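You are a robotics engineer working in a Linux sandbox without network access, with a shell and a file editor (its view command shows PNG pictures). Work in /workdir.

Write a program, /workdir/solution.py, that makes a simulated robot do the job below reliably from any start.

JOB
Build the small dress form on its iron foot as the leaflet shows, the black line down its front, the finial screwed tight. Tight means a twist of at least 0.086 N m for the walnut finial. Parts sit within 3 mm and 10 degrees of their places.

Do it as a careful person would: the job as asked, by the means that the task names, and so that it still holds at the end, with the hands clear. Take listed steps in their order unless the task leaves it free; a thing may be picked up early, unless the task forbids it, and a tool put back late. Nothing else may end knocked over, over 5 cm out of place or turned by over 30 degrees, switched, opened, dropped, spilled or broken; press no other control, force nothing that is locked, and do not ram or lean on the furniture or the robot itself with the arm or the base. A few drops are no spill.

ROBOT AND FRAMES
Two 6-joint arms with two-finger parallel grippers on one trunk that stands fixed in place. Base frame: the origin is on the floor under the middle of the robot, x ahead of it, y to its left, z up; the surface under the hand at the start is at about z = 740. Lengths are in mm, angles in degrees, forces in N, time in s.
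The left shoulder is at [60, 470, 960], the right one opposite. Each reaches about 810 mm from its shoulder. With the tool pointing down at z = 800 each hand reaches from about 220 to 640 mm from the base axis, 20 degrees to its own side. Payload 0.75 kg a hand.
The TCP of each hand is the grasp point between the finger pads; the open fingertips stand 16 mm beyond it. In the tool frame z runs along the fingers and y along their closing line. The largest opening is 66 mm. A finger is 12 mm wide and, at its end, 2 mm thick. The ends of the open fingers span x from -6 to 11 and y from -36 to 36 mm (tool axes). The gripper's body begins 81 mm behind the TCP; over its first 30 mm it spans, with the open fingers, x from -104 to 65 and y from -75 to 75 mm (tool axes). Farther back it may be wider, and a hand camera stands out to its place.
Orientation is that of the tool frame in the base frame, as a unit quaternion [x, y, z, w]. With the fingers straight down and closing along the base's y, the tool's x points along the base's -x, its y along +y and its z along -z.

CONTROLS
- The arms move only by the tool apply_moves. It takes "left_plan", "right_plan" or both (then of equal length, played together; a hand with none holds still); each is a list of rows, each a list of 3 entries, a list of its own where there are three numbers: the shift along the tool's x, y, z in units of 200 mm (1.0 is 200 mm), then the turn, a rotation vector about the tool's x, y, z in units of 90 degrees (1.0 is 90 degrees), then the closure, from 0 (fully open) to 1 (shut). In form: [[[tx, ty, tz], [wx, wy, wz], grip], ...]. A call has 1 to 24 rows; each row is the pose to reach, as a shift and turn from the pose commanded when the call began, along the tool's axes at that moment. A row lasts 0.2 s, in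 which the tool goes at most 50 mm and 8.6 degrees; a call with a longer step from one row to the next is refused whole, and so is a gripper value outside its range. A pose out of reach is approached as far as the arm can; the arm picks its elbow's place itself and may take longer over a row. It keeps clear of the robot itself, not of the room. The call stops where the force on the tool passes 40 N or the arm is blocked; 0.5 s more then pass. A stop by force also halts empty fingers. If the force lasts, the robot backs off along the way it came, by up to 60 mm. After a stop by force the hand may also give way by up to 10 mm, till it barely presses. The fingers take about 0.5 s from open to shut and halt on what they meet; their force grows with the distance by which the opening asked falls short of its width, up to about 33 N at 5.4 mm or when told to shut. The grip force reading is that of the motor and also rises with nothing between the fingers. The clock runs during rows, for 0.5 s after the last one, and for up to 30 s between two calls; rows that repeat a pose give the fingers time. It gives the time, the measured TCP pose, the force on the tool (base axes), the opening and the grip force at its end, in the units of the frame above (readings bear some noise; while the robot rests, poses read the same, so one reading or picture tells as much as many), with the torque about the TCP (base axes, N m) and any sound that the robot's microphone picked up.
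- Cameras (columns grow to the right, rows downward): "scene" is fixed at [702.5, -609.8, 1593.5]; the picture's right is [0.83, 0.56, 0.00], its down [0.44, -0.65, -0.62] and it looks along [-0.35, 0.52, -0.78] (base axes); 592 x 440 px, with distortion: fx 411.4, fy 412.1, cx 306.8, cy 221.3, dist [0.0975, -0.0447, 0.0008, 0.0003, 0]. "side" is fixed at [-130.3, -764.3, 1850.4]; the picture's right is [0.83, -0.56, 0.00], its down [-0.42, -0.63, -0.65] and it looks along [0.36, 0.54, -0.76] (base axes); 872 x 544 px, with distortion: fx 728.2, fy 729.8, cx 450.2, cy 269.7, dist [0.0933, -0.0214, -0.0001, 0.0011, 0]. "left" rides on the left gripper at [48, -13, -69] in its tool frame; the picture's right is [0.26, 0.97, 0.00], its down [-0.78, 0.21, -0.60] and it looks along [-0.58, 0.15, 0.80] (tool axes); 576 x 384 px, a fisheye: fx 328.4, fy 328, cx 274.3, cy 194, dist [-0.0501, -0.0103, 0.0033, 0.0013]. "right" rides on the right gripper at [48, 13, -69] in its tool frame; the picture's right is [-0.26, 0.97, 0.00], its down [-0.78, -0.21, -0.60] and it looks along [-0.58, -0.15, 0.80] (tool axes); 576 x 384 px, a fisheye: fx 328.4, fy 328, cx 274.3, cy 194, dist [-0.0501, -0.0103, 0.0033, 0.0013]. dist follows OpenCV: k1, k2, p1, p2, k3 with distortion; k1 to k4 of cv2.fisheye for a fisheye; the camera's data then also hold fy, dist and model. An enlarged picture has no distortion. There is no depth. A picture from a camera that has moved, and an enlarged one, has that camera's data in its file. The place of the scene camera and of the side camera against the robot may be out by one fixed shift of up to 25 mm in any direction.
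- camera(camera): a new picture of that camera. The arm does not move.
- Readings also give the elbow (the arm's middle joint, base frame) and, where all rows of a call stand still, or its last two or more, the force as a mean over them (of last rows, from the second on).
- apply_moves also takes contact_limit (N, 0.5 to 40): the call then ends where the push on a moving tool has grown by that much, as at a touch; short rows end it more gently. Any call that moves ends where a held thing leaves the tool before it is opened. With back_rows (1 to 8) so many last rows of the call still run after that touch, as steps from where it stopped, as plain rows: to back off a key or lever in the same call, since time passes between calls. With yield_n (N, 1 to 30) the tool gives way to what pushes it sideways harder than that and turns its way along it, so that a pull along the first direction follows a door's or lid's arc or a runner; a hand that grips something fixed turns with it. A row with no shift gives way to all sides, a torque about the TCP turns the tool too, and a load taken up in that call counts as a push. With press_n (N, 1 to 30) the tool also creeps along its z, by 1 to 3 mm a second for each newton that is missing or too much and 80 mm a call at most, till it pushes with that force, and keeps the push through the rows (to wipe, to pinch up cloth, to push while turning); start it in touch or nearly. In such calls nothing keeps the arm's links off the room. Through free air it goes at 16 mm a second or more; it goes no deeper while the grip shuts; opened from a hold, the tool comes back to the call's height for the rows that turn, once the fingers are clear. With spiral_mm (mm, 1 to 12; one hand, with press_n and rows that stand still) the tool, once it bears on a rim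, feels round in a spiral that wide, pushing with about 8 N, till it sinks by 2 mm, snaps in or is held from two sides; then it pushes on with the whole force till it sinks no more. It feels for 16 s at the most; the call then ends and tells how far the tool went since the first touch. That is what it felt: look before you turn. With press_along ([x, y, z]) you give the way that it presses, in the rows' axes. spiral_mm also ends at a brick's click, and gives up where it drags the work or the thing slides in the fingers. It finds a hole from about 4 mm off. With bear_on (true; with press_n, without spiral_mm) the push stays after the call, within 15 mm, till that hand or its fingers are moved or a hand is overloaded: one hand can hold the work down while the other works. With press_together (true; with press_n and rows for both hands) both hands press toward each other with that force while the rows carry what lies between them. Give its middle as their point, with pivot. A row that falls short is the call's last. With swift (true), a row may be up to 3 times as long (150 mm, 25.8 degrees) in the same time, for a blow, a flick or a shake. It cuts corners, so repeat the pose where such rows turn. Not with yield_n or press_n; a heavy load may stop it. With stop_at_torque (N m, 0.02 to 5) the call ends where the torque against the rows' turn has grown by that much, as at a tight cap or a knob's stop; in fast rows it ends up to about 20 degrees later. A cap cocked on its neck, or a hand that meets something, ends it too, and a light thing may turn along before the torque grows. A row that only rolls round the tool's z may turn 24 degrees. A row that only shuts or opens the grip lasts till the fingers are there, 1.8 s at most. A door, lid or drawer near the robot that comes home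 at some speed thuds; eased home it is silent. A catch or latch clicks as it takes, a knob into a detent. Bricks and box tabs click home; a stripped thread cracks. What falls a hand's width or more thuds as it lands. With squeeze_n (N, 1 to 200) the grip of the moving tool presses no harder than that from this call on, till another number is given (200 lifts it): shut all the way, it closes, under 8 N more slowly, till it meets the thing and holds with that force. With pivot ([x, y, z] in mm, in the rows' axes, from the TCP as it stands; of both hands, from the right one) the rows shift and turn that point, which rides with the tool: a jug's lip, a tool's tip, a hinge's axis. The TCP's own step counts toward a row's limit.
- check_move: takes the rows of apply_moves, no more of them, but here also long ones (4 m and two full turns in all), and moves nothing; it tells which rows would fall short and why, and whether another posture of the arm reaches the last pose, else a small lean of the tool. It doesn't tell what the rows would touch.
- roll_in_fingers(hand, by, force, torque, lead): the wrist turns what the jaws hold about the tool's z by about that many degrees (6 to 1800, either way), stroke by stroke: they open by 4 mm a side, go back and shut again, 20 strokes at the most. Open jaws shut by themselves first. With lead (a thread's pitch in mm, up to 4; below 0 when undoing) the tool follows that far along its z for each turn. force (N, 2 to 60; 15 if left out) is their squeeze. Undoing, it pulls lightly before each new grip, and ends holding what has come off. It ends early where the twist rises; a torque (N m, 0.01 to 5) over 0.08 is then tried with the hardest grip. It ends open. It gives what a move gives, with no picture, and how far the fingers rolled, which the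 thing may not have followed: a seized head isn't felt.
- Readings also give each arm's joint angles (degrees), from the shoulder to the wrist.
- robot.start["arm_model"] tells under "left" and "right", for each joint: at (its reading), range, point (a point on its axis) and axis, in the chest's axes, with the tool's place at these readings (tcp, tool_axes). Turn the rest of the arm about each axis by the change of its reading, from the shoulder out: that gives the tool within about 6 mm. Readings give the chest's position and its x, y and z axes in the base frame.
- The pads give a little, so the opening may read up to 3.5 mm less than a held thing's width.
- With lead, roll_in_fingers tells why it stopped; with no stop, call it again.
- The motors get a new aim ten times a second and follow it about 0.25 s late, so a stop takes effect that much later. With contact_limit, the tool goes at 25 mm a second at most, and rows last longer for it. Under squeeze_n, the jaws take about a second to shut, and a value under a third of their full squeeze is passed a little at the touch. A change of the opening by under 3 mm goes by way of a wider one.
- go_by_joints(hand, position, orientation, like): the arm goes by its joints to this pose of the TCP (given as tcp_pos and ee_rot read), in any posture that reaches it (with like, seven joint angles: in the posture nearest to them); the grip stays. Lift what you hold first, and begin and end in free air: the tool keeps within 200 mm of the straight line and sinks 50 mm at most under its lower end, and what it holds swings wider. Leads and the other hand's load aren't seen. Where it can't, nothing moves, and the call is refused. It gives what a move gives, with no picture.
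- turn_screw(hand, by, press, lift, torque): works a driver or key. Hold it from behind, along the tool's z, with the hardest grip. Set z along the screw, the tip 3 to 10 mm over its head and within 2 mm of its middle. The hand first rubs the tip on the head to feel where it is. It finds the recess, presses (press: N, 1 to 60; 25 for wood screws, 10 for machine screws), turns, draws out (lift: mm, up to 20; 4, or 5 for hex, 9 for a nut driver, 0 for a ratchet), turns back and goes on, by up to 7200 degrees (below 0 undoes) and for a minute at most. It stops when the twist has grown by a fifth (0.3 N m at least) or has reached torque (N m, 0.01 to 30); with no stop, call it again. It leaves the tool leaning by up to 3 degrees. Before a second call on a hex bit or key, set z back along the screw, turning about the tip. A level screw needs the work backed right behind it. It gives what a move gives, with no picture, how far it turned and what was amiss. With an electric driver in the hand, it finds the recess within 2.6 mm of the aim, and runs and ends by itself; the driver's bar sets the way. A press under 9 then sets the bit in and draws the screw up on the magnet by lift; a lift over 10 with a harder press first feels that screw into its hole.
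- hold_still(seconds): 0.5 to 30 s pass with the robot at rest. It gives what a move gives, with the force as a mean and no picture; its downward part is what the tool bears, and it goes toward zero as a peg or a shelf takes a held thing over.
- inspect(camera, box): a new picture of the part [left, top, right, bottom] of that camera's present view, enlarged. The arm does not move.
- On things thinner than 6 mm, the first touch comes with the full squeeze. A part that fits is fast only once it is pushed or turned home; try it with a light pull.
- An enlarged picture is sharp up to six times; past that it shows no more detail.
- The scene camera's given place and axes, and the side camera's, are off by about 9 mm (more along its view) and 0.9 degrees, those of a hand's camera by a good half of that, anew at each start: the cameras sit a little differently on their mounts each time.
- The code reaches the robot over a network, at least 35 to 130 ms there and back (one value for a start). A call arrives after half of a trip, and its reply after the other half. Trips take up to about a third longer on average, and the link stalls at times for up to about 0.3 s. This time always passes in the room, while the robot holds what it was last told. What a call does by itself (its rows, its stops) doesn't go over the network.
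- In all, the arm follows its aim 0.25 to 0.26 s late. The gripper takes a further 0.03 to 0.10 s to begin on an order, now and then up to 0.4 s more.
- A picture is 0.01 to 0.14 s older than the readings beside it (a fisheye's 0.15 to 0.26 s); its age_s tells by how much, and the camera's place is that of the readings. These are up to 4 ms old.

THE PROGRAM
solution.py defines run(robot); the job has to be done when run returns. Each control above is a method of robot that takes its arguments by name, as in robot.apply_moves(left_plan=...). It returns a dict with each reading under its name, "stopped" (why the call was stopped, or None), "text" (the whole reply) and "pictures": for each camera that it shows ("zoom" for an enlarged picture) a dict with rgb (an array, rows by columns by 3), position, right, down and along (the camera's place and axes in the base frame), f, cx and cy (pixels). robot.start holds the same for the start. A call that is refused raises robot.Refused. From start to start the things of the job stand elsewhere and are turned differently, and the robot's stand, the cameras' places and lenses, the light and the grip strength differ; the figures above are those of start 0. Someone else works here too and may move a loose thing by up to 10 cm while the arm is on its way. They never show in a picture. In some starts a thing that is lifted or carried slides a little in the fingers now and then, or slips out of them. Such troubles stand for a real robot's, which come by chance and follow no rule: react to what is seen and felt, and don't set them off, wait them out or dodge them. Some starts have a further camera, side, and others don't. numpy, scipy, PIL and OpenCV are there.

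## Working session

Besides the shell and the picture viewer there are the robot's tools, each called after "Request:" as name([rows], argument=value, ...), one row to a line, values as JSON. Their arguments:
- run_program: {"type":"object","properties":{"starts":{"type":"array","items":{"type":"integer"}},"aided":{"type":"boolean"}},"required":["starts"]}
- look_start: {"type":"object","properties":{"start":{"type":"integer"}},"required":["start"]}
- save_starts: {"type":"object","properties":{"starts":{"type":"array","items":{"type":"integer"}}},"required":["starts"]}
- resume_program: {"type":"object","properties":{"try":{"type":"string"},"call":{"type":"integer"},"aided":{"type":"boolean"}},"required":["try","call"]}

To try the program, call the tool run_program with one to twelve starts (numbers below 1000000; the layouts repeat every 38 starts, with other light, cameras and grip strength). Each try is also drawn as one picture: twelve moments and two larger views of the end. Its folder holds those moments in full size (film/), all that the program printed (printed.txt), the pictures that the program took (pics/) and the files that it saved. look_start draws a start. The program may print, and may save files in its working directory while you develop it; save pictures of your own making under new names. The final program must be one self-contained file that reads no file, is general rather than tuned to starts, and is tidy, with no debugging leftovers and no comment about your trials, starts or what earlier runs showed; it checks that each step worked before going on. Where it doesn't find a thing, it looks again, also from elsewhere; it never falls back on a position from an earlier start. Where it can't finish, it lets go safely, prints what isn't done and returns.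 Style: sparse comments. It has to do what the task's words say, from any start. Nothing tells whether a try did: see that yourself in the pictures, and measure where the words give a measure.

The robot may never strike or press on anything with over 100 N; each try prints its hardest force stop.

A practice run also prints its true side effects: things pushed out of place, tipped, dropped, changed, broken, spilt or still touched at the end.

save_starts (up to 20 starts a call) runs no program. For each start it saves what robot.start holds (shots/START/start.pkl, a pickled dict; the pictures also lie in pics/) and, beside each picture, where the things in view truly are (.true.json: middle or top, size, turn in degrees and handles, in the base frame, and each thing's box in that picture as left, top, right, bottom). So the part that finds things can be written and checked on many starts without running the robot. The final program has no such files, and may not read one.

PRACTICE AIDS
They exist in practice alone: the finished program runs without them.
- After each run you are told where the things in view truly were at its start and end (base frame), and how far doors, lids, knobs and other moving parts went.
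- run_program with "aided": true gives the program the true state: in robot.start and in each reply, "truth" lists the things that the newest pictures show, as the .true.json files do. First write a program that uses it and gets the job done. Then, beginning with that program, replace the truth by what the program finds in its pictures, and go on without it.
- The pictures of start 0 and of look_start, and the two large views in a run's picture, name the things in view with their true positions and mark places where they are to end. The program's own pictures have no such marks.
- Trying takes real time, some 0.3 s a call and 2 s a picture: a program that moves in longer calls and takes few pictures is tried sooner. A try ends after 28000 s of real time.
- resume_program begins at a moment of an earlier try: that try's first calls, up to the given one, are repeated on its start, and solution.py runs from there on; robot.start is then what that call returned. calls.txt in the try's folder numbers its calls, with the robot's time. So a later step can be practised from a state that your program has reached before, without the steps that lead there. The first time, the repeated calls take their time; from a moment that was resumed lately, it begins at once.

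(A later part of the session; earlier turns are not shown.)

View /workdir/runs/002_start0/pics/001_zoom.png

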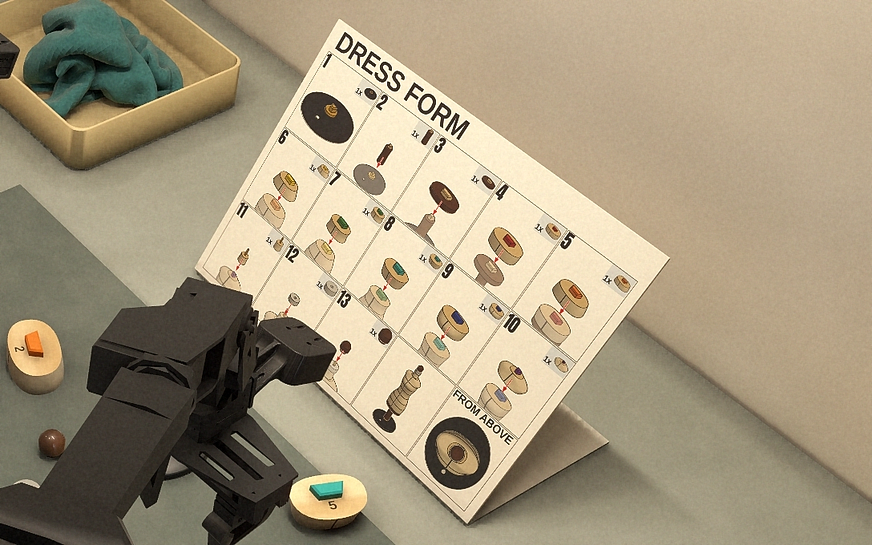

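View /workdir/runs/002_start0/pics/002_zoom.png

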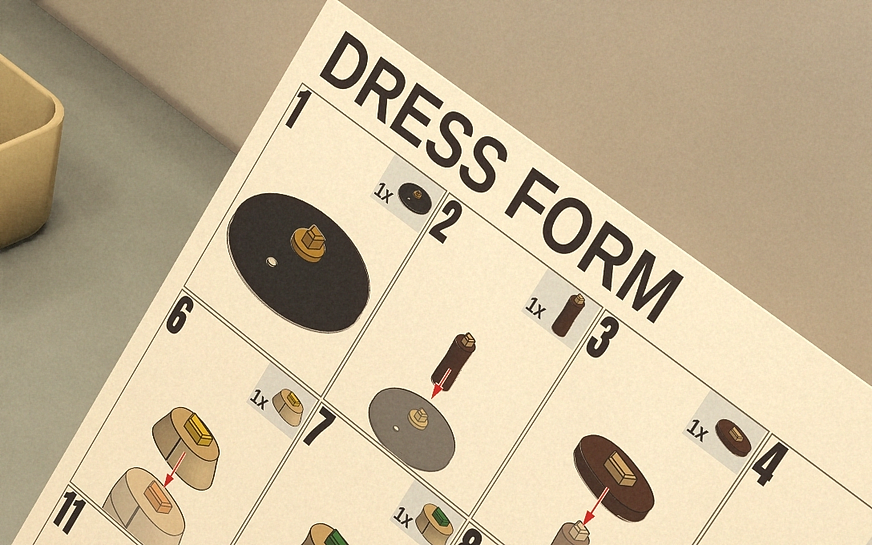

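View /workdir/runs/002_start0/pics/003_zoom.png

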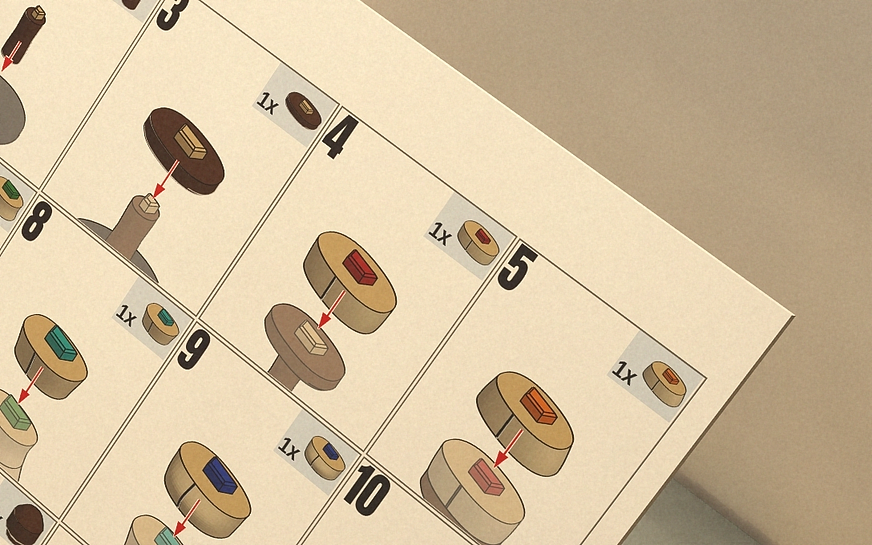

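View /workdir/runs/002_start0/pics/004_zoom.png

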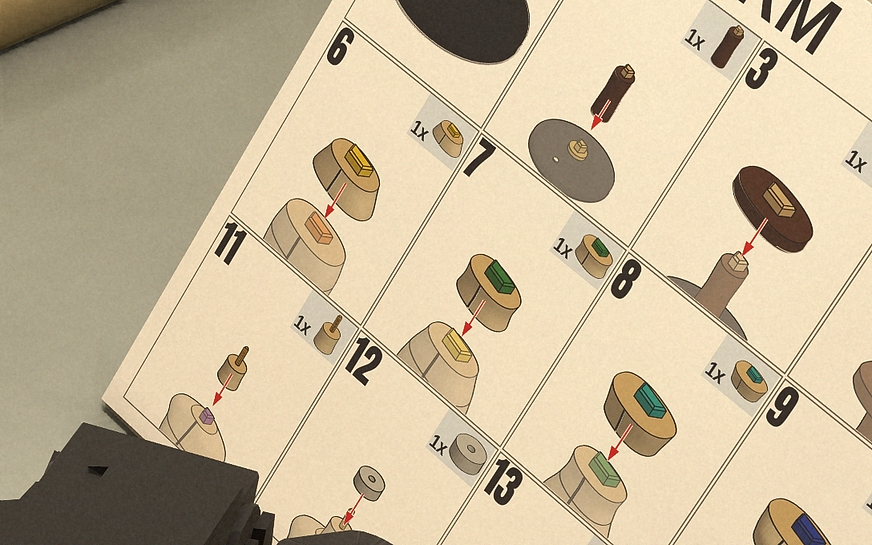

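View /workdir/runs/002_start0/pics/005_zoom.png

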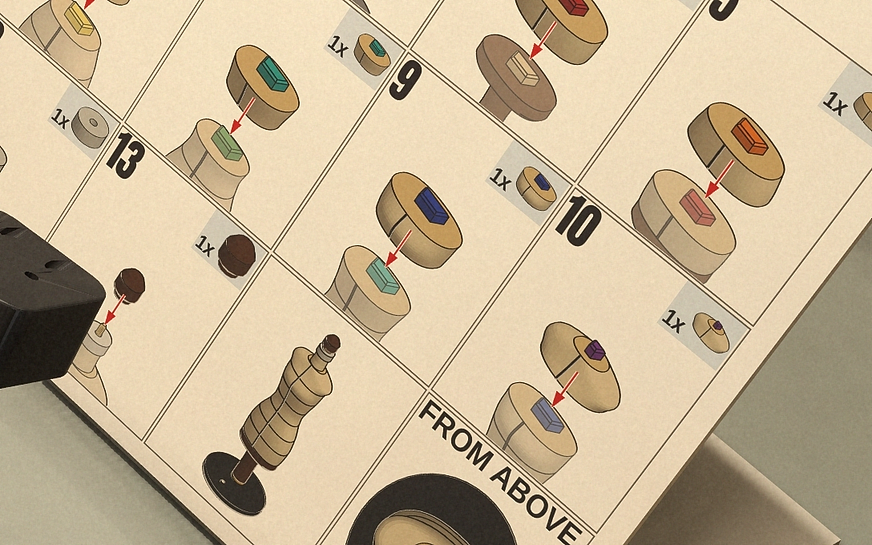

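View /workdir/runs/002_start0/pics/006_zoom.png

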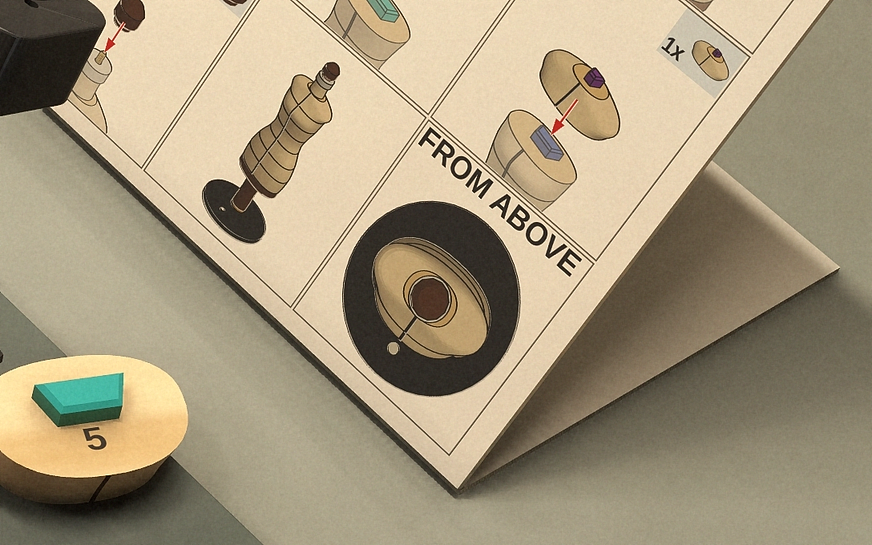

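View /workdir/runs/002_start0/pics/008_zoom.png

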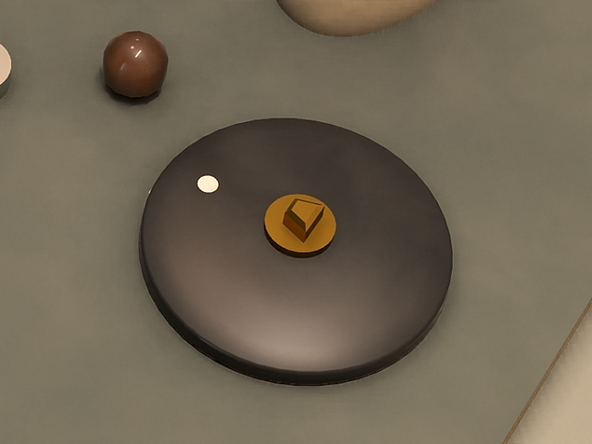

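```bash
cd /workdir && cat > /tmp/a.py <<'EOF'
import json,pickle,glob
import numpy as np
from PIL import Image
ims=[]
for s in range(20):
    T={}
    for f in glob.glob(f'shots/{s}/pics/*.true.json'):
        for t in json.load(open(f))['things']: T[t['name']]=t
    st=pickle.load(open(f'shots/{s}/start.pkl','rb'))
    print(s,list(st['pictures']),st['left_tcp_pos'],st['right_tcp_pos'],st['chest position'], st['pictures']['scene']['position'],st['pictures']['scene']['rgb'].shape,st['pictures']['left']['rgb'].shape,st['pictures']['left']['f'])
    print('   ',' | '.join(f"{n.split()[-2][:4]}{n.split()[-1][:2]} {int(t['centre'][0])},{int(t['centre'][1])},{int(t['yaw'])}" for n,t in T.items()), T['black iron foot']['foot_top_z'])
    ims.append(Image.fromarray(st['pictures']['scene']['rgb']).resize((444,330)))
W=Image.new('RGB',(444*4,330*5))
for i,im in enumerate(ims): W.paste(im,((i%4)*444,(i//4)*330))
W.save('/tmp/m.png')
print(st.keys())
print({k:v for k,v in st['pictures']['left'].items() if k!='rgb'})
EOF
python3 /tmp/a.py; python3 -c "
import cv2,scipy,numpy;print(cv2.__version__,scipy.__version__,numpy.__version__)
import pkgutil;print([m.name for m in pkgutil.iter_modules() if 'site-packages' in str(m.module_finder)])"; which gcc g++ cc
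```

```text
0 ['scene', 'right', 'left', 'side'] [340.8, 91.9, 1021.4] [352.4, -294.5, 987.2] [0.1, 0.1, 960.0] [ 702.5 -609.8 1593.5] (440, 592, 3) (384, 576, 3) 328.4
    ironfo 522,-60,-90 | walnco 375,62,30 | hempl 406,267,85 | hemse 433,-435,43 | hipse 480,83,-113 | bellse 578,-378,178 | waisse 315,297,48 | ribse 597,-228,-24 | bustse 306,53,85 | shouse 353,-269,-22 | linene 551,-305,177 | neckri 373,-58,-175 | walnfi 427,-23,56 | workbo 462,-60,-90 [749.0, 778.0]
1 ['scene', 'right', 'left', 'side'] [351.6, -4.5, 956.7] [394.4, -387.0, 1070.9] [0.0, 0.1, 960.0] [  279.4 -1205.9  1670. ] (440, 592, 3) (384, 576, 3) 328.4
    ironfo 504,-142,-107 | walnco 319,-52,8 | hempl 335,197,-118 | hemse 376,-558,-36 | hipse 314,73,81 | bellse 494,-522,50 | waisse 428,247,50 | ribse 304,-285,-45 | bustse 545,149,37 | shouse 518,-317,-126 | linene 581,-442,39 | neckri 401,13,-73 | walnfi 345,-94,-173 | workbo 423,-155,-89 | formle 752,-131,-79 [749.0, 778.0]
2 ['scene', 'right', 'left', 'side'] [276.0, 86.7, 1053.0] [341.1, -241.7, 1044.8] [0.1, -0.1, 959.7] [ 141.8 -750.7 1391.8] (440, 592, 3) (384, 576, 3) 328.4
    ironfo 461,-71,179 | walnco 365,277,-121 | hempl 251,143,-86 | hemse 531,-186,-157 | hipse 451,265,99 | bellse 353,-139,93 | waisse 326,349,-80 | ribse 288,-272,-144 | bustse 413,107,75 | shouse 351,-378,79 | linene 545,-344,35 | neckri 593,48,113 | walnfi 293,-14,-87 | workbo 410,-58,-87 [749.0, 778.0]
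3 ['scene', 'right', 'left', 'side'] [375.9, 235.2, 1022.6] [330.0, -124.1, 989.3] [0.1, 0.0, 959.9] [ 689.4  671.5 1464. ] (440, 592, 3) (384, 576, 3) 328.4
    ironfo 518,94,-90 | walnco 422,439,-179 | hempl 536,228,87 | hemse 434,-47,-24 | hipse 579,410,-17 | bellse 333,-205,-138 | waisse 348,347,91 | ribse 573,-241,-44 | bustse 407,141,-87 | shouse 430,-313,166 | linene 551,-96,-78 | neckri 321,9,-176 | walnfi 343,145,-90 | workbo 458,94,-90 [749.0, 778.0]
4 ['scene', 'right', 'left', 'side'] [336.8, 107.5, 1032.2] [317.6, -154.6, 1033.7] [0.0, -0.1, 960.0] [  205.2 -1050.3  1539.1] (440, 592, 3) (384, 576, 3) 328.4
    ironfo 569,-7,69 | walnco 404,95,97 | hempl 385,228,86 | hemse 349,-335,-106 | hipse 576,247,-178 | bellse 624,-203,-79 | waisse 482,381,-169 | ribse 328,-149,-142 | bustse 321,127,101 | shouse 491,-147,-102 | linene 501,-318,-12 | neckri 299,265,-83 | walnfi 425,48,-29 | workbo 463,-2,-91 [749.0, 778.0]
5 ['scene', 'right', 'left', 'side'] [269.9, 105.5, 1076.4] [366.2, -201.2, 1039.4] [0.1, 0.0, 960.0] [ 558.3  552.7 1632.1] (440, 592, 3) (384, 576, 3) 328.4
    ironfo 522,-10,-90 | walnco 570,82,129 | hempl 323,59,87 | hemse 450,-243,-146 | hipse 466,253,-96 | bellse 548,-365,142 | waisse 407,105,60 | ribse 316,-157,123 | bustse 489,395,121 | shouse 568,-202,18 | linene 453,-121,-132 | neckri 625,104,61 | walnfi 387,37,-167 | workbo 462,-10,-90 [749.0, 778.0]
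6 ['scene', 'right', 'left', 'side'] [351.2, -14.5, 956.1] [341.8, -414.5, 1014.2] [-0.1, 0.1, 959.9] [ 719.1 -807.9 1529.1] (440, 592, 3) (384, 576, 3) 328.4
    ironfo 522,-160,-90 | walnco 425,-77,-18 | hempl 581,123,-74 | hemse 333,-448,-70 | hipse 450,103,119 | bellse 417,-229,-91 | waisse 406,241,11 | ribse 512,-540,67 | bustse 540,-26,136 | shouse 366,-571,2 | linene 417,-449,-14 | neckri 519,-281,168 | walnfi 356,-129,36 | workbo 462,-160,-90 [749.0, 778.0]
7 ['scene', 'right', 'left', 'side'] [370.4, 193.3, 1024.3] [337.1, -101.8, 986.6] [-0.1, 0.1, 960.1] [ 699.2 -637.9 1363.7] (440, 592, 3) (384, 576, 3) 328.4
    ironfo 501,62,-9 | walnco 453,440,10 | hempl 589,180,0 | hemse 335,-283,8 | hipse 478,354,-177 | bellse 529,-122,159 | waisse 341,334,151 | ribse 462,-318,-20 | bustse 600,305,21 | shouse 355,-82,170 | linene 474,-194,146 | neckri 324,-195,66 | walnfi 350,143,-94 | workbo 461,84,-94 [749.0, 778.0]
8 ['scene', 'right', 'left', 'side'] [339.3, 97.5, 990.3] [309.4, -171.4, 1081.5] [0.2, 0.1, 960.0] [ 202.3 -680.8 1541.1] (440, 592, 3) (384, 576, 3) 328.4
    ironfo 505,-75,17 | walnco 592,36,-172 | hempl 458,261,-75 | hemse 361,-117,-78 | hipse 400,101,-24 | bellse 402,-464,176 | waisse 333,284,-77 | ribse 523,-312,-4 | bustse 286,125,-76 | shouse 308,-298,146 | linene 514,-398,-71 | neckri 395,14,-25 | walnfi 297,-10,-90 | workbo 412,-60,-90 [749.0, 778.0]
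9 ['scene', 'right', 'left', 'side'] [350.8, 229.1, 1082.6] [277.1, -81.6, 1042.9] [-0.1, 0.0, 960.0] [  78.4 -986.5 1613.3] (440, 592, 3) (384, 576, 3) 328.4
    ironfo 522,40,-90 | walnco 554,342,13 | hempl 601,219,150 | hemse 390,-242,-99 | hipse 447,326,-97 | bellse 485,-173,124 | waisse 336,346,57 | ribse 561,-292,-91 | bustse 363,190,-149 | shouse 330,-77,112 | linene 367,-383,-178 | neckri 458,150,-146 | walnfi 371,103,-63 | workbo 462,40,-90 [749.0, 778.0]
10 ['scene', 'right', 'left', 'side'] [343.2, 361.5, 1088.3] [350.0, 19.3, 954.3] [0.2, -0.1, 960.0] [ -23.8  848.9 1385.1] (440, 592, 3) (384, 576, 3) 328.4
    ironfo 558,284,13 | walnco 660,428,89 | hempl 448,612,30 | hemse 418,-96,26 | hipse 502,411,12 | bellse 563,18,-13 | waisse 319,327,126 | ribse 362,180,0 | bustse 571,535,178 | shouse 584,152,41 | linene 328,-23,18 | neckri 436,206,109 | walnfi 431,340,-77 | workbo 462,290,-90 [749.0, 778.0]
11 ['scene', 'right', 'left', 'side'] [333.8, 115.7, 1013.4] [475.3, -347.8, 988.3] [0.0, -0.0, 959.9] [ -95.2 -424.8 1572.9] (440, 592, 3) (384, 576, 3) 328.4
    ironfo 514,-38,-89 | walnco 474,280,-77 | hempl 462,97,103 | hemse 322,-394,131 | hipse 371,147,-108 | bellse 543,-356,11 | waisse 381,304,140 | ribse 363,-184,47 | bustse 578,254,-149 | shouse 464,-199,-116 | linene 591,-177,79 | neckri 297,-43,123 | walnfi 321,24,77 | workbo 454,-38,-89 | formle 771,-123,-100 [749.0, 778.0]
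12 ['scene', 'right', 'left', 'side'] [329.9, 128.1, 1038.8] [431.0, -264.5, 1008.9] [0.1, 0.0, 960.1] [ 296.3 1024.6 1601.2] (440, 592, 3) (384, 576, 3) 328.4
    ironfo 555,-67,47 | walnco 488,311,36 | hempl 532,229,-176 | hemse 339,-88,176 | hipse 455,89,-111 | bellse 523,-429,168 | waisse 323,286,145 | ribse 598,-209,169 | bustse 356,181,170 | shouse 454,-277,-139 | linene 426,-113,18 | neckri 370,-286,56 | walnfi 434,-28,152 | workbo 456,-58,-90 [749.0, 778.0]
13 ['scene', 'right', 'left', 'side'] [282.7, 60.8, 1062.0] [400.4, -325.8, 1010.9] [-0.2, 0.0, 960.1] [  225.1 -1203.2  1529. ] (440, 592, 3) (384, 576, 3) 328.4
    ironfo 522,-110,-90 | walnco 300,164,-156 | hempl 472,288,148 | hemse 350,-229,-165 | hipse 499,181,-92 | bellse 626,-305,-98 | waisse 606,171,105 | ribse 540,-388,67 | bustse 351,68,45 | shouse 525,-227,-165 | linene 488,-558,-62 | neckri 304,-414,-15 | walnfi 347,-60,-90 | workbo 462,-110,-90 [749.0, 778.0]
14 ['scene', 'right', 'left', 'side'] [369.9, 195.3, 1020.9] [310.9, -168.3, 1080.5] [-0.2, -0.1, 959.9] [-368.9 -788.7 2203.6] (440, 592, 3) (384, 576, 3) 328.4
    ironfo 504,38,-90 | walnco 543,302,-117 | hempl 449,165,-156 | hemse 384,-365,-130 | hipse 312,207,-78 | bellse 599,-205,-176 | waisse 335,387,83 | ribse 325,-108,97 | bustse 532,390,-157 | shouse 452,-179,-79 | linene 539,-310,12 | neckri 308,-39,87 | walnfi 392,90,-143 | workbo 444,38,-90 | formle 774,142,-99 [749.0, 778.0]
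15 ['scene', 'right', 'left', 'side'] [384.7, 160.9, 959.5] [348.4, -230.5, 1020.4] [0.1, -0.1, 960.0] [ 662.7 -602.5 1551.8] (440, 592, 3) (384, 576, 3) 328.4
    ironfo 510,8,-110 | walnco 570,282,157 | hempl 562,159,-134 | hemse 334,-317,118 | hipse 356,170,159 | bellse 552,-221,27 | waisse 340,397,94 | ribse 338,-137,-119 | bustse 489,287,-117 | shouse 508,-406,-88 | linene 471,-193,-16 | neckri 411,-140,-176 | walnfi 305,35,-12 | workbo 462,-10,-90 | formle 782,86,-82 [749.0, 778.0]
16 ['scene', 'right', 'left', 'side'] [379.4, 173.5, 994.1] [372.4, -187.6, 1003.7] [0.2, 0.0, 959.9] [-261.4  374.8 1423.4] (440, 592, 3) (384, 576, 3) 328.4
    ironfo 545,12,-89 | walnco 605,223,84 | hempl 538,311,-64 | hemse 356,-390,-26 | hipse 479,179,9 | bellse 581,-264,27 | waisse 361,349,72 | ribse 524,-379,152 | bustse 341,-66,10 | shouse 543,-135,-116 | linene 308,-214,103 | neckri 567,114,154 | walnfi 346,48,-89 | workbo 461,-1,-89 [749.0, 778.0]
17 ['scene', 'right', 'left', 'side'] [344.0, 80.5, 1021.2] [348.6, -229.2, 1026.0] [-0.0, -0.2, 960.2] [ 735.1  682.3 1428.9] (440, 592, 3) (384, 576, 3) 328.4
    ironfo 534,5,-39 | walnco 563,138,-103 | hempl 564,276,151 | hemse 361,-369,87 | hipse 433,212,-94 | bellse 547,-152,78 | waisse 311,376,159 | ribse 398,-141,55 | bustse 429,379,-6 | shouse 610,-287,-156 | linene 358,-277,109 | neckri 336,101,80 | walnfi 349,43,-89 | workbo 465,-4,-89 [749.0, 778.0]
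18 ['scene', 'right', 'left', 'side'] [379.7, 173.4, 980.7] [320.1, -150.2, 1023.7] [-0.1, 0.0, 960.0] [ 866.5 -397.6 1561.8] (440, 592, 3) (384, 576, 3) 328.4
    ironfo 536,5,123 | walnco 428,215,-53 | hempl 338,221,-57 | hemse 433,-293,-124 | hipse 310,88,-59 | bellse 600,-158,132 | waisse 431,310,142 | ribse 350,-164,15 | bustse 533,330,-49 | shouse 486,-180,-18 | linene 528,-302,-135 | neckri 379,0,-107 | walnfi 410,55,-14 | workbo 448,15,-88 [749.0, 778.0]
19 ['scene', 'right', 'left', 'side'] [329.1, 128.4, 983.8] [365.4, -201.6, 1018.9] [0.1, -0.0, 960.0] [ 281.   799.8 1390.9] (440, 592, 3) (384, 576, 3) 328.4
    ironfo 516,-9,-90 | walnco 412,368,51 | hempl 582,226,100 | hemse 335,-380,15 | hipse 469,253,-139 | bellse 572,-137,53 | waisse 345,397,89 | ribse 454,-399,76 | bustse 354,206,-130 | shouse 434,-283,-106 | linene 513,-283,-165 | neckri 615,43,28 | walnfi 379,35,28 | workbo 456,-9,-90 [749.0, 778.0]
dict_keys(['stopped', 'text', 'time', 'left_tcp_pos', 'left_ee_rot', 'left_wrist_force', 'left_wrist_torque', 'left_width', 'left_grip_force', 'left_joint angles', 'left_elbow', 'right_tcp_pos', 'right_ee_rot', 'right_wrist_force', 'right_wrist_torque', 'right_width', 'right_grip_force', 'right_joint angles', 'right_elbow', 'chest position', 'chest axes', 'pictures', 'arm_model'])
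{'position': array([ 281.8,  114.1, 1053. ]), 'right': array([-0.2538,  0.9671,  0.019 ]), 'down': array([0.7833, 0.194 , 0.5905]), 'along': array([ 0.5674,  0.1647, -0.8068]), 'f': 328.4, 'cx': 274.3, 'cy': 194.0, 'fy': 328.0, 'dist': array([-0.0501, -0.0103,  0.0033,  0.0013]), 'model': 'fisheye', 'age_s': 0.176}
4.12.0 1.16.1 2.3.5
['OpenGL', 'PIL', 'absl', 'etils', 'fsspec', 'glfw', 'importlib_resources', 'mujoco', 'numpy', 'scipy', 'typing_extensions', 'zipp']which: no gcc in (/usr/local/sbin:/usr/local/bin:/usr/sbin:/usr/bin:/sbin:/bin)
which: no g++ in (/usr/local/sbin:/usr/local/bin:/usr/sbin:/usr/bin:/sbin:/bin)
which: no cc in (/usr/local/sbin:/usr/local/bin:/usr/sbin:/usr/bin:/sbin:/bin)
```

View /tmp/m.png

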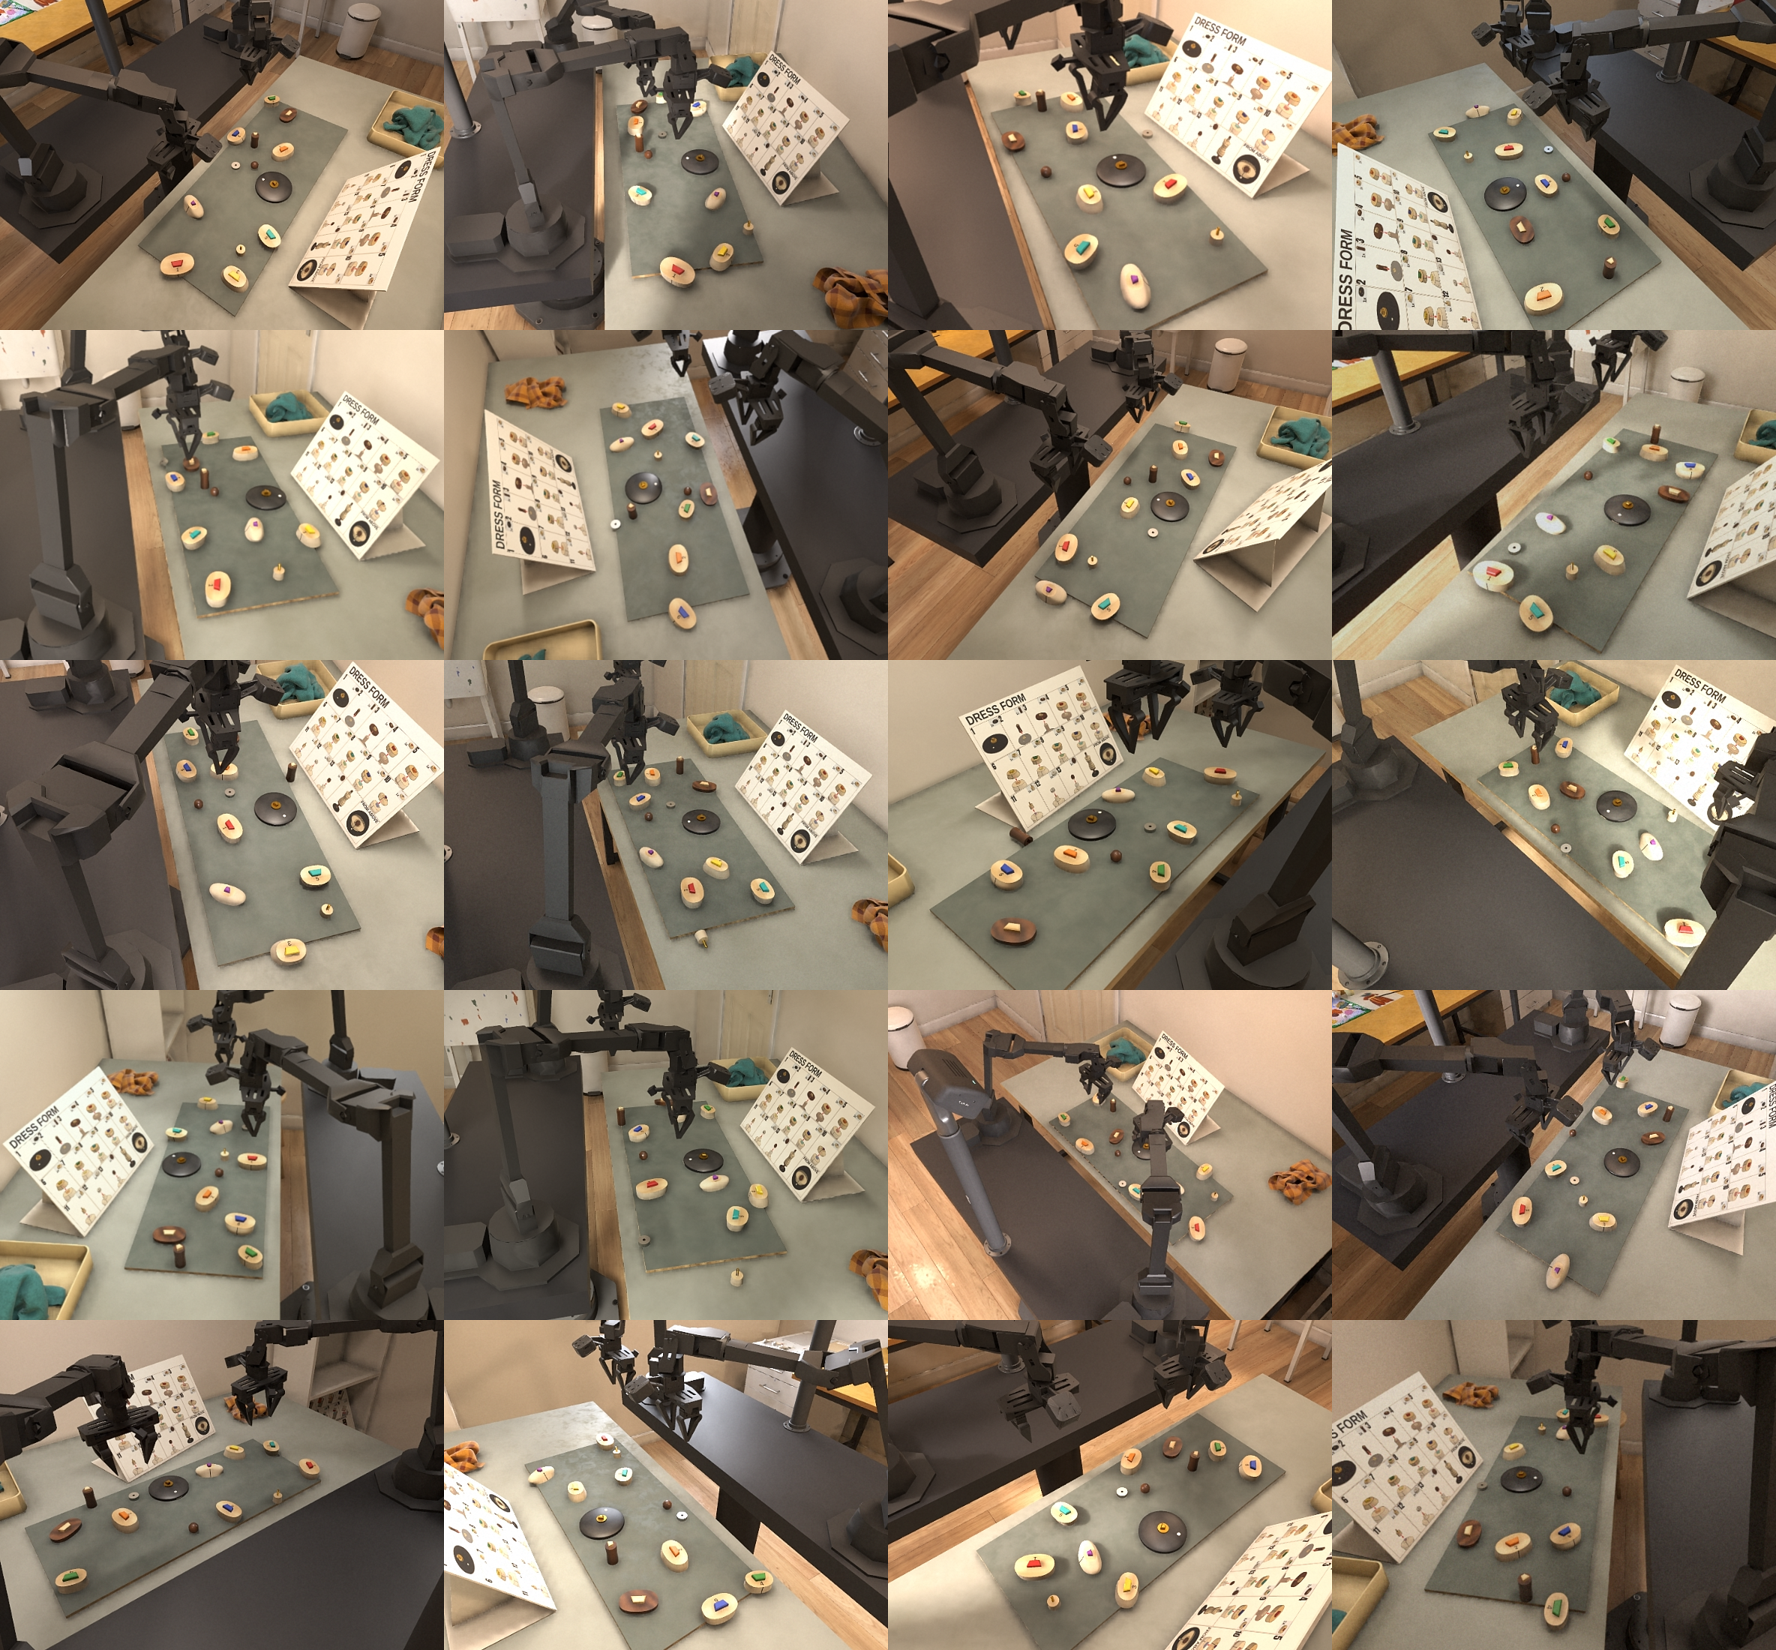

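```bash
cd /workdir && cat > /tmp/a.py <<'EOF'
import json,pickle,glob
import numpy as np
for s in range(20):
    T={}
    for f in glob.glob(f'shots/{s}/pics/*.true.json'):
        for t in json.load(open(f))['things']: T[t['name']]=t
    st=pickle.load(open(f'shots/{s}/start.pkl','rb'))
    print(s,len(T),st['pictures']['side']['position'],st['pictures']['side']['f'],st['pictures']['scene']['f'],st['arm_model']['left']['point'][:2],st['arm_model']['right']['point'][:2])
    for n,t in T.items():
        if (t['tilt']!=0 or t['foot_top_z'][0]!=749) and 'board' not in n: print('    ',{k:v for k,v in t.items() if k!='box'})
EOF
python3 /tmp/a.py
```

```text
0 14 [-130.3 -764.3 1850.4] 728.2 411.4 [[60.0, 470.0, -48.0], [60.0, 470.0, 0.0]] [[60.0, -470.0, -48.0], [60.0, -470.0, 0.0]]
1 15 [ 848.7  188.3 1678.7] 588.1 599.2 [[60.0, 470.0, -48.1], [60.0, 470.0, 0.0]] [[60.0, -470.0, -48.0], [60.0, -470.0, 0.0]]
     {'name': 'linen hem section', 'centre': [376.0, -558.0, 763.0], 'size': [88.0, 56.0, 33.0], 'yaw': -36.0, 'tilt': 12, 'foot_top_z': [737.0, 789.0]}
     {'name': 'linen waist section', 'centre': [428.0, 247.0, 763.0], 'size': [63.0, 44.0, 33.0], 'yaw': 50.0, 'tilt': 14, 'foot_top_z': [738.0, 788.0]}
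     {'name': 'dress form leaflet', 'centre': [752.0, -131.0, 873.0], 'size': [420.0, 193.0, 265.0], 'yaw': -79.0, 'tilt': 0, 'foot_top_z': [740.0, 1005.0]}
2 14 [ 721.4 -707.5 1392.5] 585.3 548.6 [[60.0, 470.0, -48.1], [60.0, 470.0, 0.0]] [[60.0, -470.0, -48.0], [60.0, -470.0, 0.0]]
     {'name': 'linen waist section', 'centre': [326.0, 349.0, 762.0], 'size': [63.0, 44.0, 33.0], 'yaw': -80.0, 'tilt': 10, 'foot_top_z': [740.0, 784.0]}
     {'name': 'silver neck ring', 'centre': [593.0, 48.0, 745.0], 'size': [29.0, 29.0, 10.0], 'yaw': 113.0, 'tilt': 0, 'foot_top_z': [740.0, 750.0]}
3 14 [-158.6 -459.1 1881.1] 728.2 418.0 [[60.0, 470.0, -48.0], [60.0, 470.0, 0.0]] [[60.0, -470.0, -48.0], [60.0, -470.0, 0.0]]
     {'name': 'linen shoulder section', 'centre': [430.0, -313.0, 762.0], 'size': [90.0, 50.0, 33.0], 'yaw': 166.0, 'tilt': 13, 'foot_top_z': [738.0, 786.0]}
4 14 [ 828.1  662.3 1366.2] 643.7 599.2 [[60.0, 470.0, -48.0], [60.0, 470.0, 0.0]] [[60.0, -470.0, -48.1], [60.0, -470.0, 0.0]]
     {'name': 'silver neck ring', 'centre': [299.0, 265.0, 753.0], 'size': [29.0, 29.0, 10.0], 'yaw': -83.0, 'tilt': 39, 'foot_top_z': [738.0, 767.0]}
5 14 [  31.   653.9 1910.3] 728.2 425.2 [[60.0, 470.0, -48.0], [60.0, 470.0, 0.0]] [[60.0, -470.0, -48.1], [60.0, -470.0, 0.0]]
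     {'name': 'linen bust section', 'centre': [489.0, 395.0, 763.0], 'size': [79.0, 56.0, 33.0], 'yaw': 121.0, 'tilt': 11, 'foot_top_z': [737.0, 789.0]}
6 14 [ 396.8 1158.8 2010.6] 728.2 427.8 [[60.0, 470.0, -48.1], [60.0, 470.0, 0.0]] [[60.0, -470.0, -48.0], [60.0, -470.0, 0.0]]
     {'name': 'linen waist section', 'centre': [406.0, 241.0, 763.0], 'size': [63.0, 44.0, 33.0], 'yaw': 11.0, 'tilt': 18, 'foot_top_z': [738.0, 787.0]}
     {'name': 'linen shoulder section', 'centre': [366.0, -571.0, 761.0], 'size': [90.0, 50.0, 33.0], 'yaw': 2.0, 'tilt': 12, 'foot_top_z': [740.0, 783.0]}
7 14 [  89.9  735.4 1364. ] 728.2 470.5 [[60.0, 470.0, -48.0], [60.0, 470.0, 0.0]] [[60.0, -470.0, -48.1], [60.0, -470.0, 0.0]]
     {'name': 'linen rib section', 'centre': [462.0, -318.0, 763.0], 'size': [72.0, 52.0, 33.0], 'yaw': -20.0, 'tilt': 20, 'foot_top_z': [735.0, 790.0]}
8 14 [ 844.1 -457.  1542.5] 559.8 486.4 [[60.0, 470.0, -48.0], [60.0, 470.0, 0.0]] [[60.0, -470.0, -48.1], [60.0, -470.0, 0.0]]
     {'name': 'walnut column', 'centre': [592.0, 36.0, 772.0], 'size': [27.0, 27.0, 64.0], 'yaw': -172.0, 'tilt': 0, 'foot_top_z': [740.0, 804.0]}
     {'name': 'linen belly section', 'centre': [402.0, -464.0, 763.0], 'size': [80.0, 52.0, 33.0], 'yaw': 176.0, 'tilt': 14, 'foot_top_z': [739.0, 786.0]}
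9 14 [ -92.5  953.2 2155.5] 728.2 599.2 [[60.0, 470.0, -48.0], [60.0, 470.0, 0.0]] [[60.0, -470.0, -48.1], [60.0, -470.0, 0.0]]
     {'name': 'linen neck', 'centre': [367.0, -383.0, 752.0], 'size': [27.0, 27.0, 40.0], 'yaw': -178.0, 'tilt': 93, 'foot_top_z': [736.0, 768.0]}
10 14 [-385.8 1365.8 1790. ] 728.2 546.3 [[60.0, 470.0, -48.1], [60.0, 470.0, 0.0]] [[60.0, -470.0, -48.0], [60.0, -470.0, 0.0]]
     {'name': 'walnut column', 'centre': [660.0, 428.0, 754.0], 'size': [27.0, 27.0, 64.0], 'yaw': 89.0, 'tilt': 90, 'foot_top_z': [735.0, 772.0]}
11 15 [ 693.1  503.9 1552.8] 545.9 477.4 [[60.0, 470.0, -48.0], [60.0, 470.0, 0.0]] [[60.0, -470.0, -48.1], [60.0, -470.0, 0.0]]
     {'name': 'dress form leaflet', 'centre': [771.0, -123.0, 873.0], 'size': [420.0, 193.0, 265.0], 'yaw': -100.0, 'tilt': 0, 'foot_top_z': [740.0, 1005.0]}
12 14 [ 858.6  497.7 1522.8] 609.8 599.2 [[60.0, 470.0, -48.0], [60.0, 470.0, 0.0]] [[60.0, -470.0, -48.0], [60.0, -470.0, 0.0]]
13 14 [ 788.4  471.9 1494.8] 596.9 599.2 [[60.0, 470.0, -48.0], [60.0, 470.0, 0.0]] [[60.0, -470.0, -48.1], [60.0, -470.0, 0.0]]
     {'name': 'walnut hem plate', 'centre': [472.0, 288.0, 758.0], 'size': [84.0, 53.0, 22.0], 'yaw': 148.0, 'tilt': 14, 'foot_top_z': [737.0, 780.0]}
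     {'name': 'linen neck', 'centre': [488.0, -558.0, 760.0], 'size': [27.0, 27.0, 40.0], 'yaw': -62.0, 'tilt': 0, 'foot_top_z': [740.0, 780.0]}
14 15 [ 813.1  453.6 1633.7] 552.9 599.2 [[60.0, 470.0, -48.0], [60.0, 470.0, 0.0]] [[60.0, -470.0, -48.1], [60.0, -470.0, 0.0]]
     {'name': 'linen hem section', 'centre': [384.0, -365.0, 763.0], 'size': [88.0, 56.0, 33.0], 'yaw': -130.0, 'tilt': 11, 'foot_top_z': [737.0, 789.0]}
     {'name': 'dress form leaflet', 'centre': [774.0, 142.0, 873.0], 'size': [420.0, 193.0, 265.0], 'yaw': -99.0, 'tilt': 0, 'foot_top_z': [740.0, 1005.0]}
15 15 [-291.7  623.6 1759.3] 728.2 387.6 [[60.0, 470.0, -48.1], [60.0, 470.0, 0.0]] [[60.0, -470.0, -48.0], [60.0, -470.0, 0.0]]
     {'name': 'linen waist section', 'centre': [340.0, 397.0, 762.0], 'size': [63.0, 44.0, 33.0], 'yaw': 94.0, 'tilt': 11, 'foot_top_z': [740.0, 785.0]}
     {'name': 'linen shoulder section', 'centre': [508.0, -406.0, 765.0], 'size': [90.0, 50.0, 33.0], 'yaw': -88.0, 'tilt': 12, 'foot_top_z': [739.0, 791.0]}
     {'name': 'dress form leaflet', 'centre': [782.0, 86.0, 873.0], 'size': [420.0, 193.0, 265.0], 'yaw': -82.0, 'tilt': 0, 'foot_top_z': [740.0, 1005.0]}
16 14 [ 313.8 -829.2 1422.1] 618.4 482.6 [[60.0, 470.0, -48.0], [60.0, 470.0, 0.0]] [[60.0, -470.0, -48.1], [60.0, -470.0, 0.0]]
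17 14 [  94.9  908.2 1756.6] 728.2 458.4 [[60.0, 470.0, -48.1], [60.0, 470.0, 0.0]] [[60.0, -470.0, -48.0], [60.0, -470.0, 0.0]]
18 14 [  78.  -899.7 2197.2] 728.2 490.7 [[60.0, 470.0, -48.0], [60.0, 470.0, 0.0]] [[60.0, -470.0, -48.1], [60.0, -470.0, 0.0]]
19 14 [ 877.1  644.7 1391.4] 597.3 484.5 [[60.0, 470.0, -48.0], [60.0, 470.0, 0.0]] [[60.0, -470.0, -48.1], [60.0, -470.0, 0.0]]
     {'name': 'linen waist section', 'centre': [345.0, 397.0, 763.0], 'size': [63.0, 44.0, 33.0], 'yaw': 89.0, 'tilt': 12, 'foot_top_z': [740.0, 785.0]}
```

```bash
mkdir -p /workdir/dev && cd /workdir && cat > solution.py <<'EOF'
import numpy as np, pickle, os, time
from scipy.spatial.transform import Rotation as Rot
def run(robot):
    print(os.getcwd(), [m for m in dir(robot) if not m.startswith('_')])
    s=robot.start
    def show(r,tag):
        print(tag, r['time'], r['right_tcp_pos'], np.round((Rot.from_quat(r['right_ee_rot'])*Rot.from_quat([0,1,0,0]).inv()).as_rotvec(degrees=True),2), r['right_joint angles'], r['right_wrist_force'], r['stopped'])
    show(s,'start')
    t=time.time()
    r=robot.apply_moves(right_plan=[[[0,0,0],[0,0,0],0]])
    print(time.time()-t, r['text'], list(r), list(r['pictures']))
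    show(r,'zero')
    for ax in range(3):
        for sg in (1,-1):
            for i in range(8):
                d=[0,0,0]; d[ax]=sg*1.5/200
                t=time.time()
                r=robot.apply_moves(right_plan=[[d,[0,0,0],0]])
                show(r,f'{ax} {sg} {time.time()-t:.2f}')
    r=robot.check_move(right_plan=[[[-2,0,0],[0,0,0],0]])
    print(r)
    r=robot.go_by_joints(hand='right',position=[400,-200,900],orientation=[0,1,0,0])
    print(r['text']); show(r,'joints')
    r=robot.hold_still(seconds=2); show(r,'hold')
    R=Rot.from_matrix(np.array([[0,0,1],[-1,0,0],[0,-1,0]]).T)
    R=Rot.from_rotvec([0,0,0])*Rot.from_rotvec([-30,0,0],degrees=True)*R
    try:
        r=robot.go_by_joints(hand='left',position=[400,80,950],orientation=R.as_quat().tolist())
        print(r['text'])
    except robot.Refused as e: print(e)
    for c in ('left','right','scene','side'):
        t=time.time()
        r=robot.camera(camera=c); print(r['text'],list(r),time.time()-t)
    for c in ('scene','side'):
        p=s['pictures'][c]
        v=np.array([400,-200,970])-p['position']
        u=p['cx']+p['f']*(v@p['right'])/(v@p['along']); w=p['cy']+p['f']*(v@p['down'])/(v@p['along'])
        h=p['f']*130/(v@p['along'])
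        t=time.time()
        r=robot.inspect(camera=c,box=[int(u-h),int(w-h),int(u+h),int(w+h)]); print(r['text'],list(r),time.time()-t)
    r=robot.inspect(camera='right',box=[100,50,450,300]); print(r['text'],{k:v for k,v in r['pictures']['zoom'].items() if k!='rgb'})
    r=robot.inspect(camera='right',box=[0,0,576,384]); print(r['text'],{k:v for k,v in r['pictures']['zoom'].items() if k!='rgb'})
    r=robot.inspect(camera='right',box=[450,0,576,84]); print(r['text'],{k:v for k,v in r['pictures']['zoom'].items() if k!='rgb'})
EOF
```

```text
(no output)
```

Request:
run_program(starts=[0], aided=true)

```text
start 0: the program ran to its end; ended at 41 s after 62 calls; force stops 0; side effects: none; picture: runs/003_start0/film.png
truly, at the start (base frame, mm): black iron foot middle [522.0, -60.0, 763.0], turned -90.0 degrees; walnut column middle [375.0, 62.0, 781.0], turned 30.0 degrees; walnut hem plate middle [406.0, 267.0, 760.0], turned 85.0 degrees; linen hem section middle [433.0, -435.0, 765.0], turned 43.0 degrees; linen hip section middle [480.0, 83.0, 765.0], turned -113.0 degrees; linen belly section middle [578.0, -378.0, 765.0], turned 178.0 degrees; linen waist section middle [315.0, 297.0, 765.0], turned 48.0 degrees; linen rib section middle [597.0, -228.0, 765.0], turned -24.0 degrees; linen bust section middle [306.0, 53.0, 765.0], turned 85.0 degrees; linen shoulder section middle [353.0, -269.0, 765.0], turned -22.0 degrees; linen neck middle [551.0, -305.0, 769.0], turned 177.0 degrees; silver neck ring middle [373.0, -58.0, 754.0], turned -175.0 degrees; walnut finial middle [427.0, -23.0, 761.0], turned 56.0 degrees; dress form work board middle [462.0, -60.0, 744.0], turned -90.0 degrees
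truly, at the end (base frame, mm): black iron foot middle [522.0, -60.0, 763.0], turned -90.0 degrees; walnut column middle [375.0, 62.0, 781.0], turned 30.0 degrees; walnut hem plate middle [406.0, 267.0, 760.0], turned 85.0 degrees; linen hem section middle [433.0, -435.0, 765.0], turned 43.0 degrees; linen hip section middle [480.0, 83.0, 765.0], turned -113.0 degrees; linen belly section middle [578.0, -378.0, 765.0], turned 178.0 degrees; linen waist section middle [315.0, 297.0, 765.0], turned 48.0 degrees; linen rib section middle [597.0, -228.0, 765.0], turned -24.0 degrees; linen bust section middle [306.0, 53.0, 765.0], turned 85.0 degrees; linen shoulder section middle [353.0, -269.0, 765.0], turned -22.0 degrees; linen neck middle [551.0, -305.0, 769.0], turned 177.0 degrees; silver neck ring middle [373.0, -58.0, 754.0], turned -175.0 degrees; walnut finial middle [427.0, -23.0, 761.0], turned 56.0 degrees; dress form work board middle [462.0, -60.0, 744.0], turned -90.0 degrees; dress form leaflet middle [802.0, -102.0, 873.0], turned -91.0 degrees
330.0, 9.0], 'yaw': -90.0, 'tilt': 0, 'foot_top_z': [740.0, 749.0]}], 'pictures': {}}
time: 38.4
left_tcp_pos: [340.8, 91.7, 1021.2]
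left_ee_rot: [0.004, 1.0, 0.008, -0.007]
left_wrist_force: [1.0, -0.6, -1.0]
left_wrist_torque: [-0.02, -0.01, 0.03]
left_width: 66.0
left_grip_force: 0.1
left_joint angles: [53.4, 23.8, 0.0, 64.2, 0.1, 93.2, 52.9]
left_elbow: [164.8, 329.1, 1210.0]
right_tcp_pos: [396.1, -205.4, 893.3]
right_ee_rot: [-0.002, 1.0, -0.008, -0.01]
right_wrist_force: [-1.2, -1.8, -0.4]
right_wrist_torque: [-0.03, 0.0, 0.04]
right_width: 66.0
right_grip_force: 0.0
right_joint angles: [38.2, 20.5, 0.0, 94.5, 0.0, 66.4, 37.9]
right_elbow: [186.9, -370.1, 1220.0]
chest position: [0.1, 0.1, 960.0]
chest axes: [[1.0, 0.0, 0.0], [0.0, 1.0, 0.0], [0.0, 0.0, 1.0]]
joints 38.4 [396.1, -205.4, 893.3] [-0.92  1.15  0.23] [38.2, 20.5, 0.0, 94.5, 0.0, 66.4, 37.9] [-1.2, -1.8, -0.4] None
hold 40.9 [396.6, -204.7, 893.4] [-0.8   1.03  0.23] [38.2, 20.6, 0.0, 94.4, 0.0, 66.4, 38.0] [-1.4, -1.3, 0.1] None
it found no way there; nothing moved
taken ['stopped', 'text', 'taken', 'truth', 'pictures'] 1.7657201290130615
taken ['stopped', 'text', 'taken', 'truth', 'pictures'] 2.7166247367858887
taken ['stopped', 'text', 'taken', 'truth', 'pictures'] 1.48331618309021
taken ['stopped', 'text', 'taken', 'truth', 'pictures'] 1.9417619705200195
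3.35 times; it has an f, cx and cy of its own ['stopped', 'text', '3.35 times; it has an f, cx and cy of its own', 'truth', 'pictures'] 1.5404634475708008
3.37 times; it has an f, cx and cy of its own ['stopped', 'text', '3.37 times; it has an f, cx and cy of its own', 'truth', 'pictures'] 2.0318710803985596
1.32 times; it has an f, cx and cy of its own {'position': array([ 348.6, -191. ,  964. ]), 'right': array([ 0.254 ,  0.967 , -0.0182]), 'down': array([ 0.787 , -0.1957,  0.585 ]), 'along': array([ 0.5621, -0.1629, -0.8109]), 'f': 434.4, 'cx': 286.2, 'cy': 323.1, 'age_s': 0.201}
0.41 times; it has an f, cx and cy of its own {'position': array([ 348.6, -191. ,  964. ]), 'right': array([ 0.254 ,  0.967 , -0.0182]), 'down': array([ 0.787 , -0.1957,  0.585 ]), 'along': array([ 0.5621, -0.1629, -0.8108]), 'f': 134.3, 'cx': 287.8, 'cy': 287.8, 'age_s': 0.194}
1.01 times; it has an f, cx and cy of its own {'position': array([ 348.6, -190.9,  964. ]), 'right': array([ 0.254 ,  0.967 , -0.0182]), 'down': array([ 0.787 , -0.1957,  0.585 ]), 'along': array([ 0.5621, -0.1629, -0.8108]), 'f': 330.2, 'cx': -132.4, 'cy': 708.0, 'age_s': 0.188}
```

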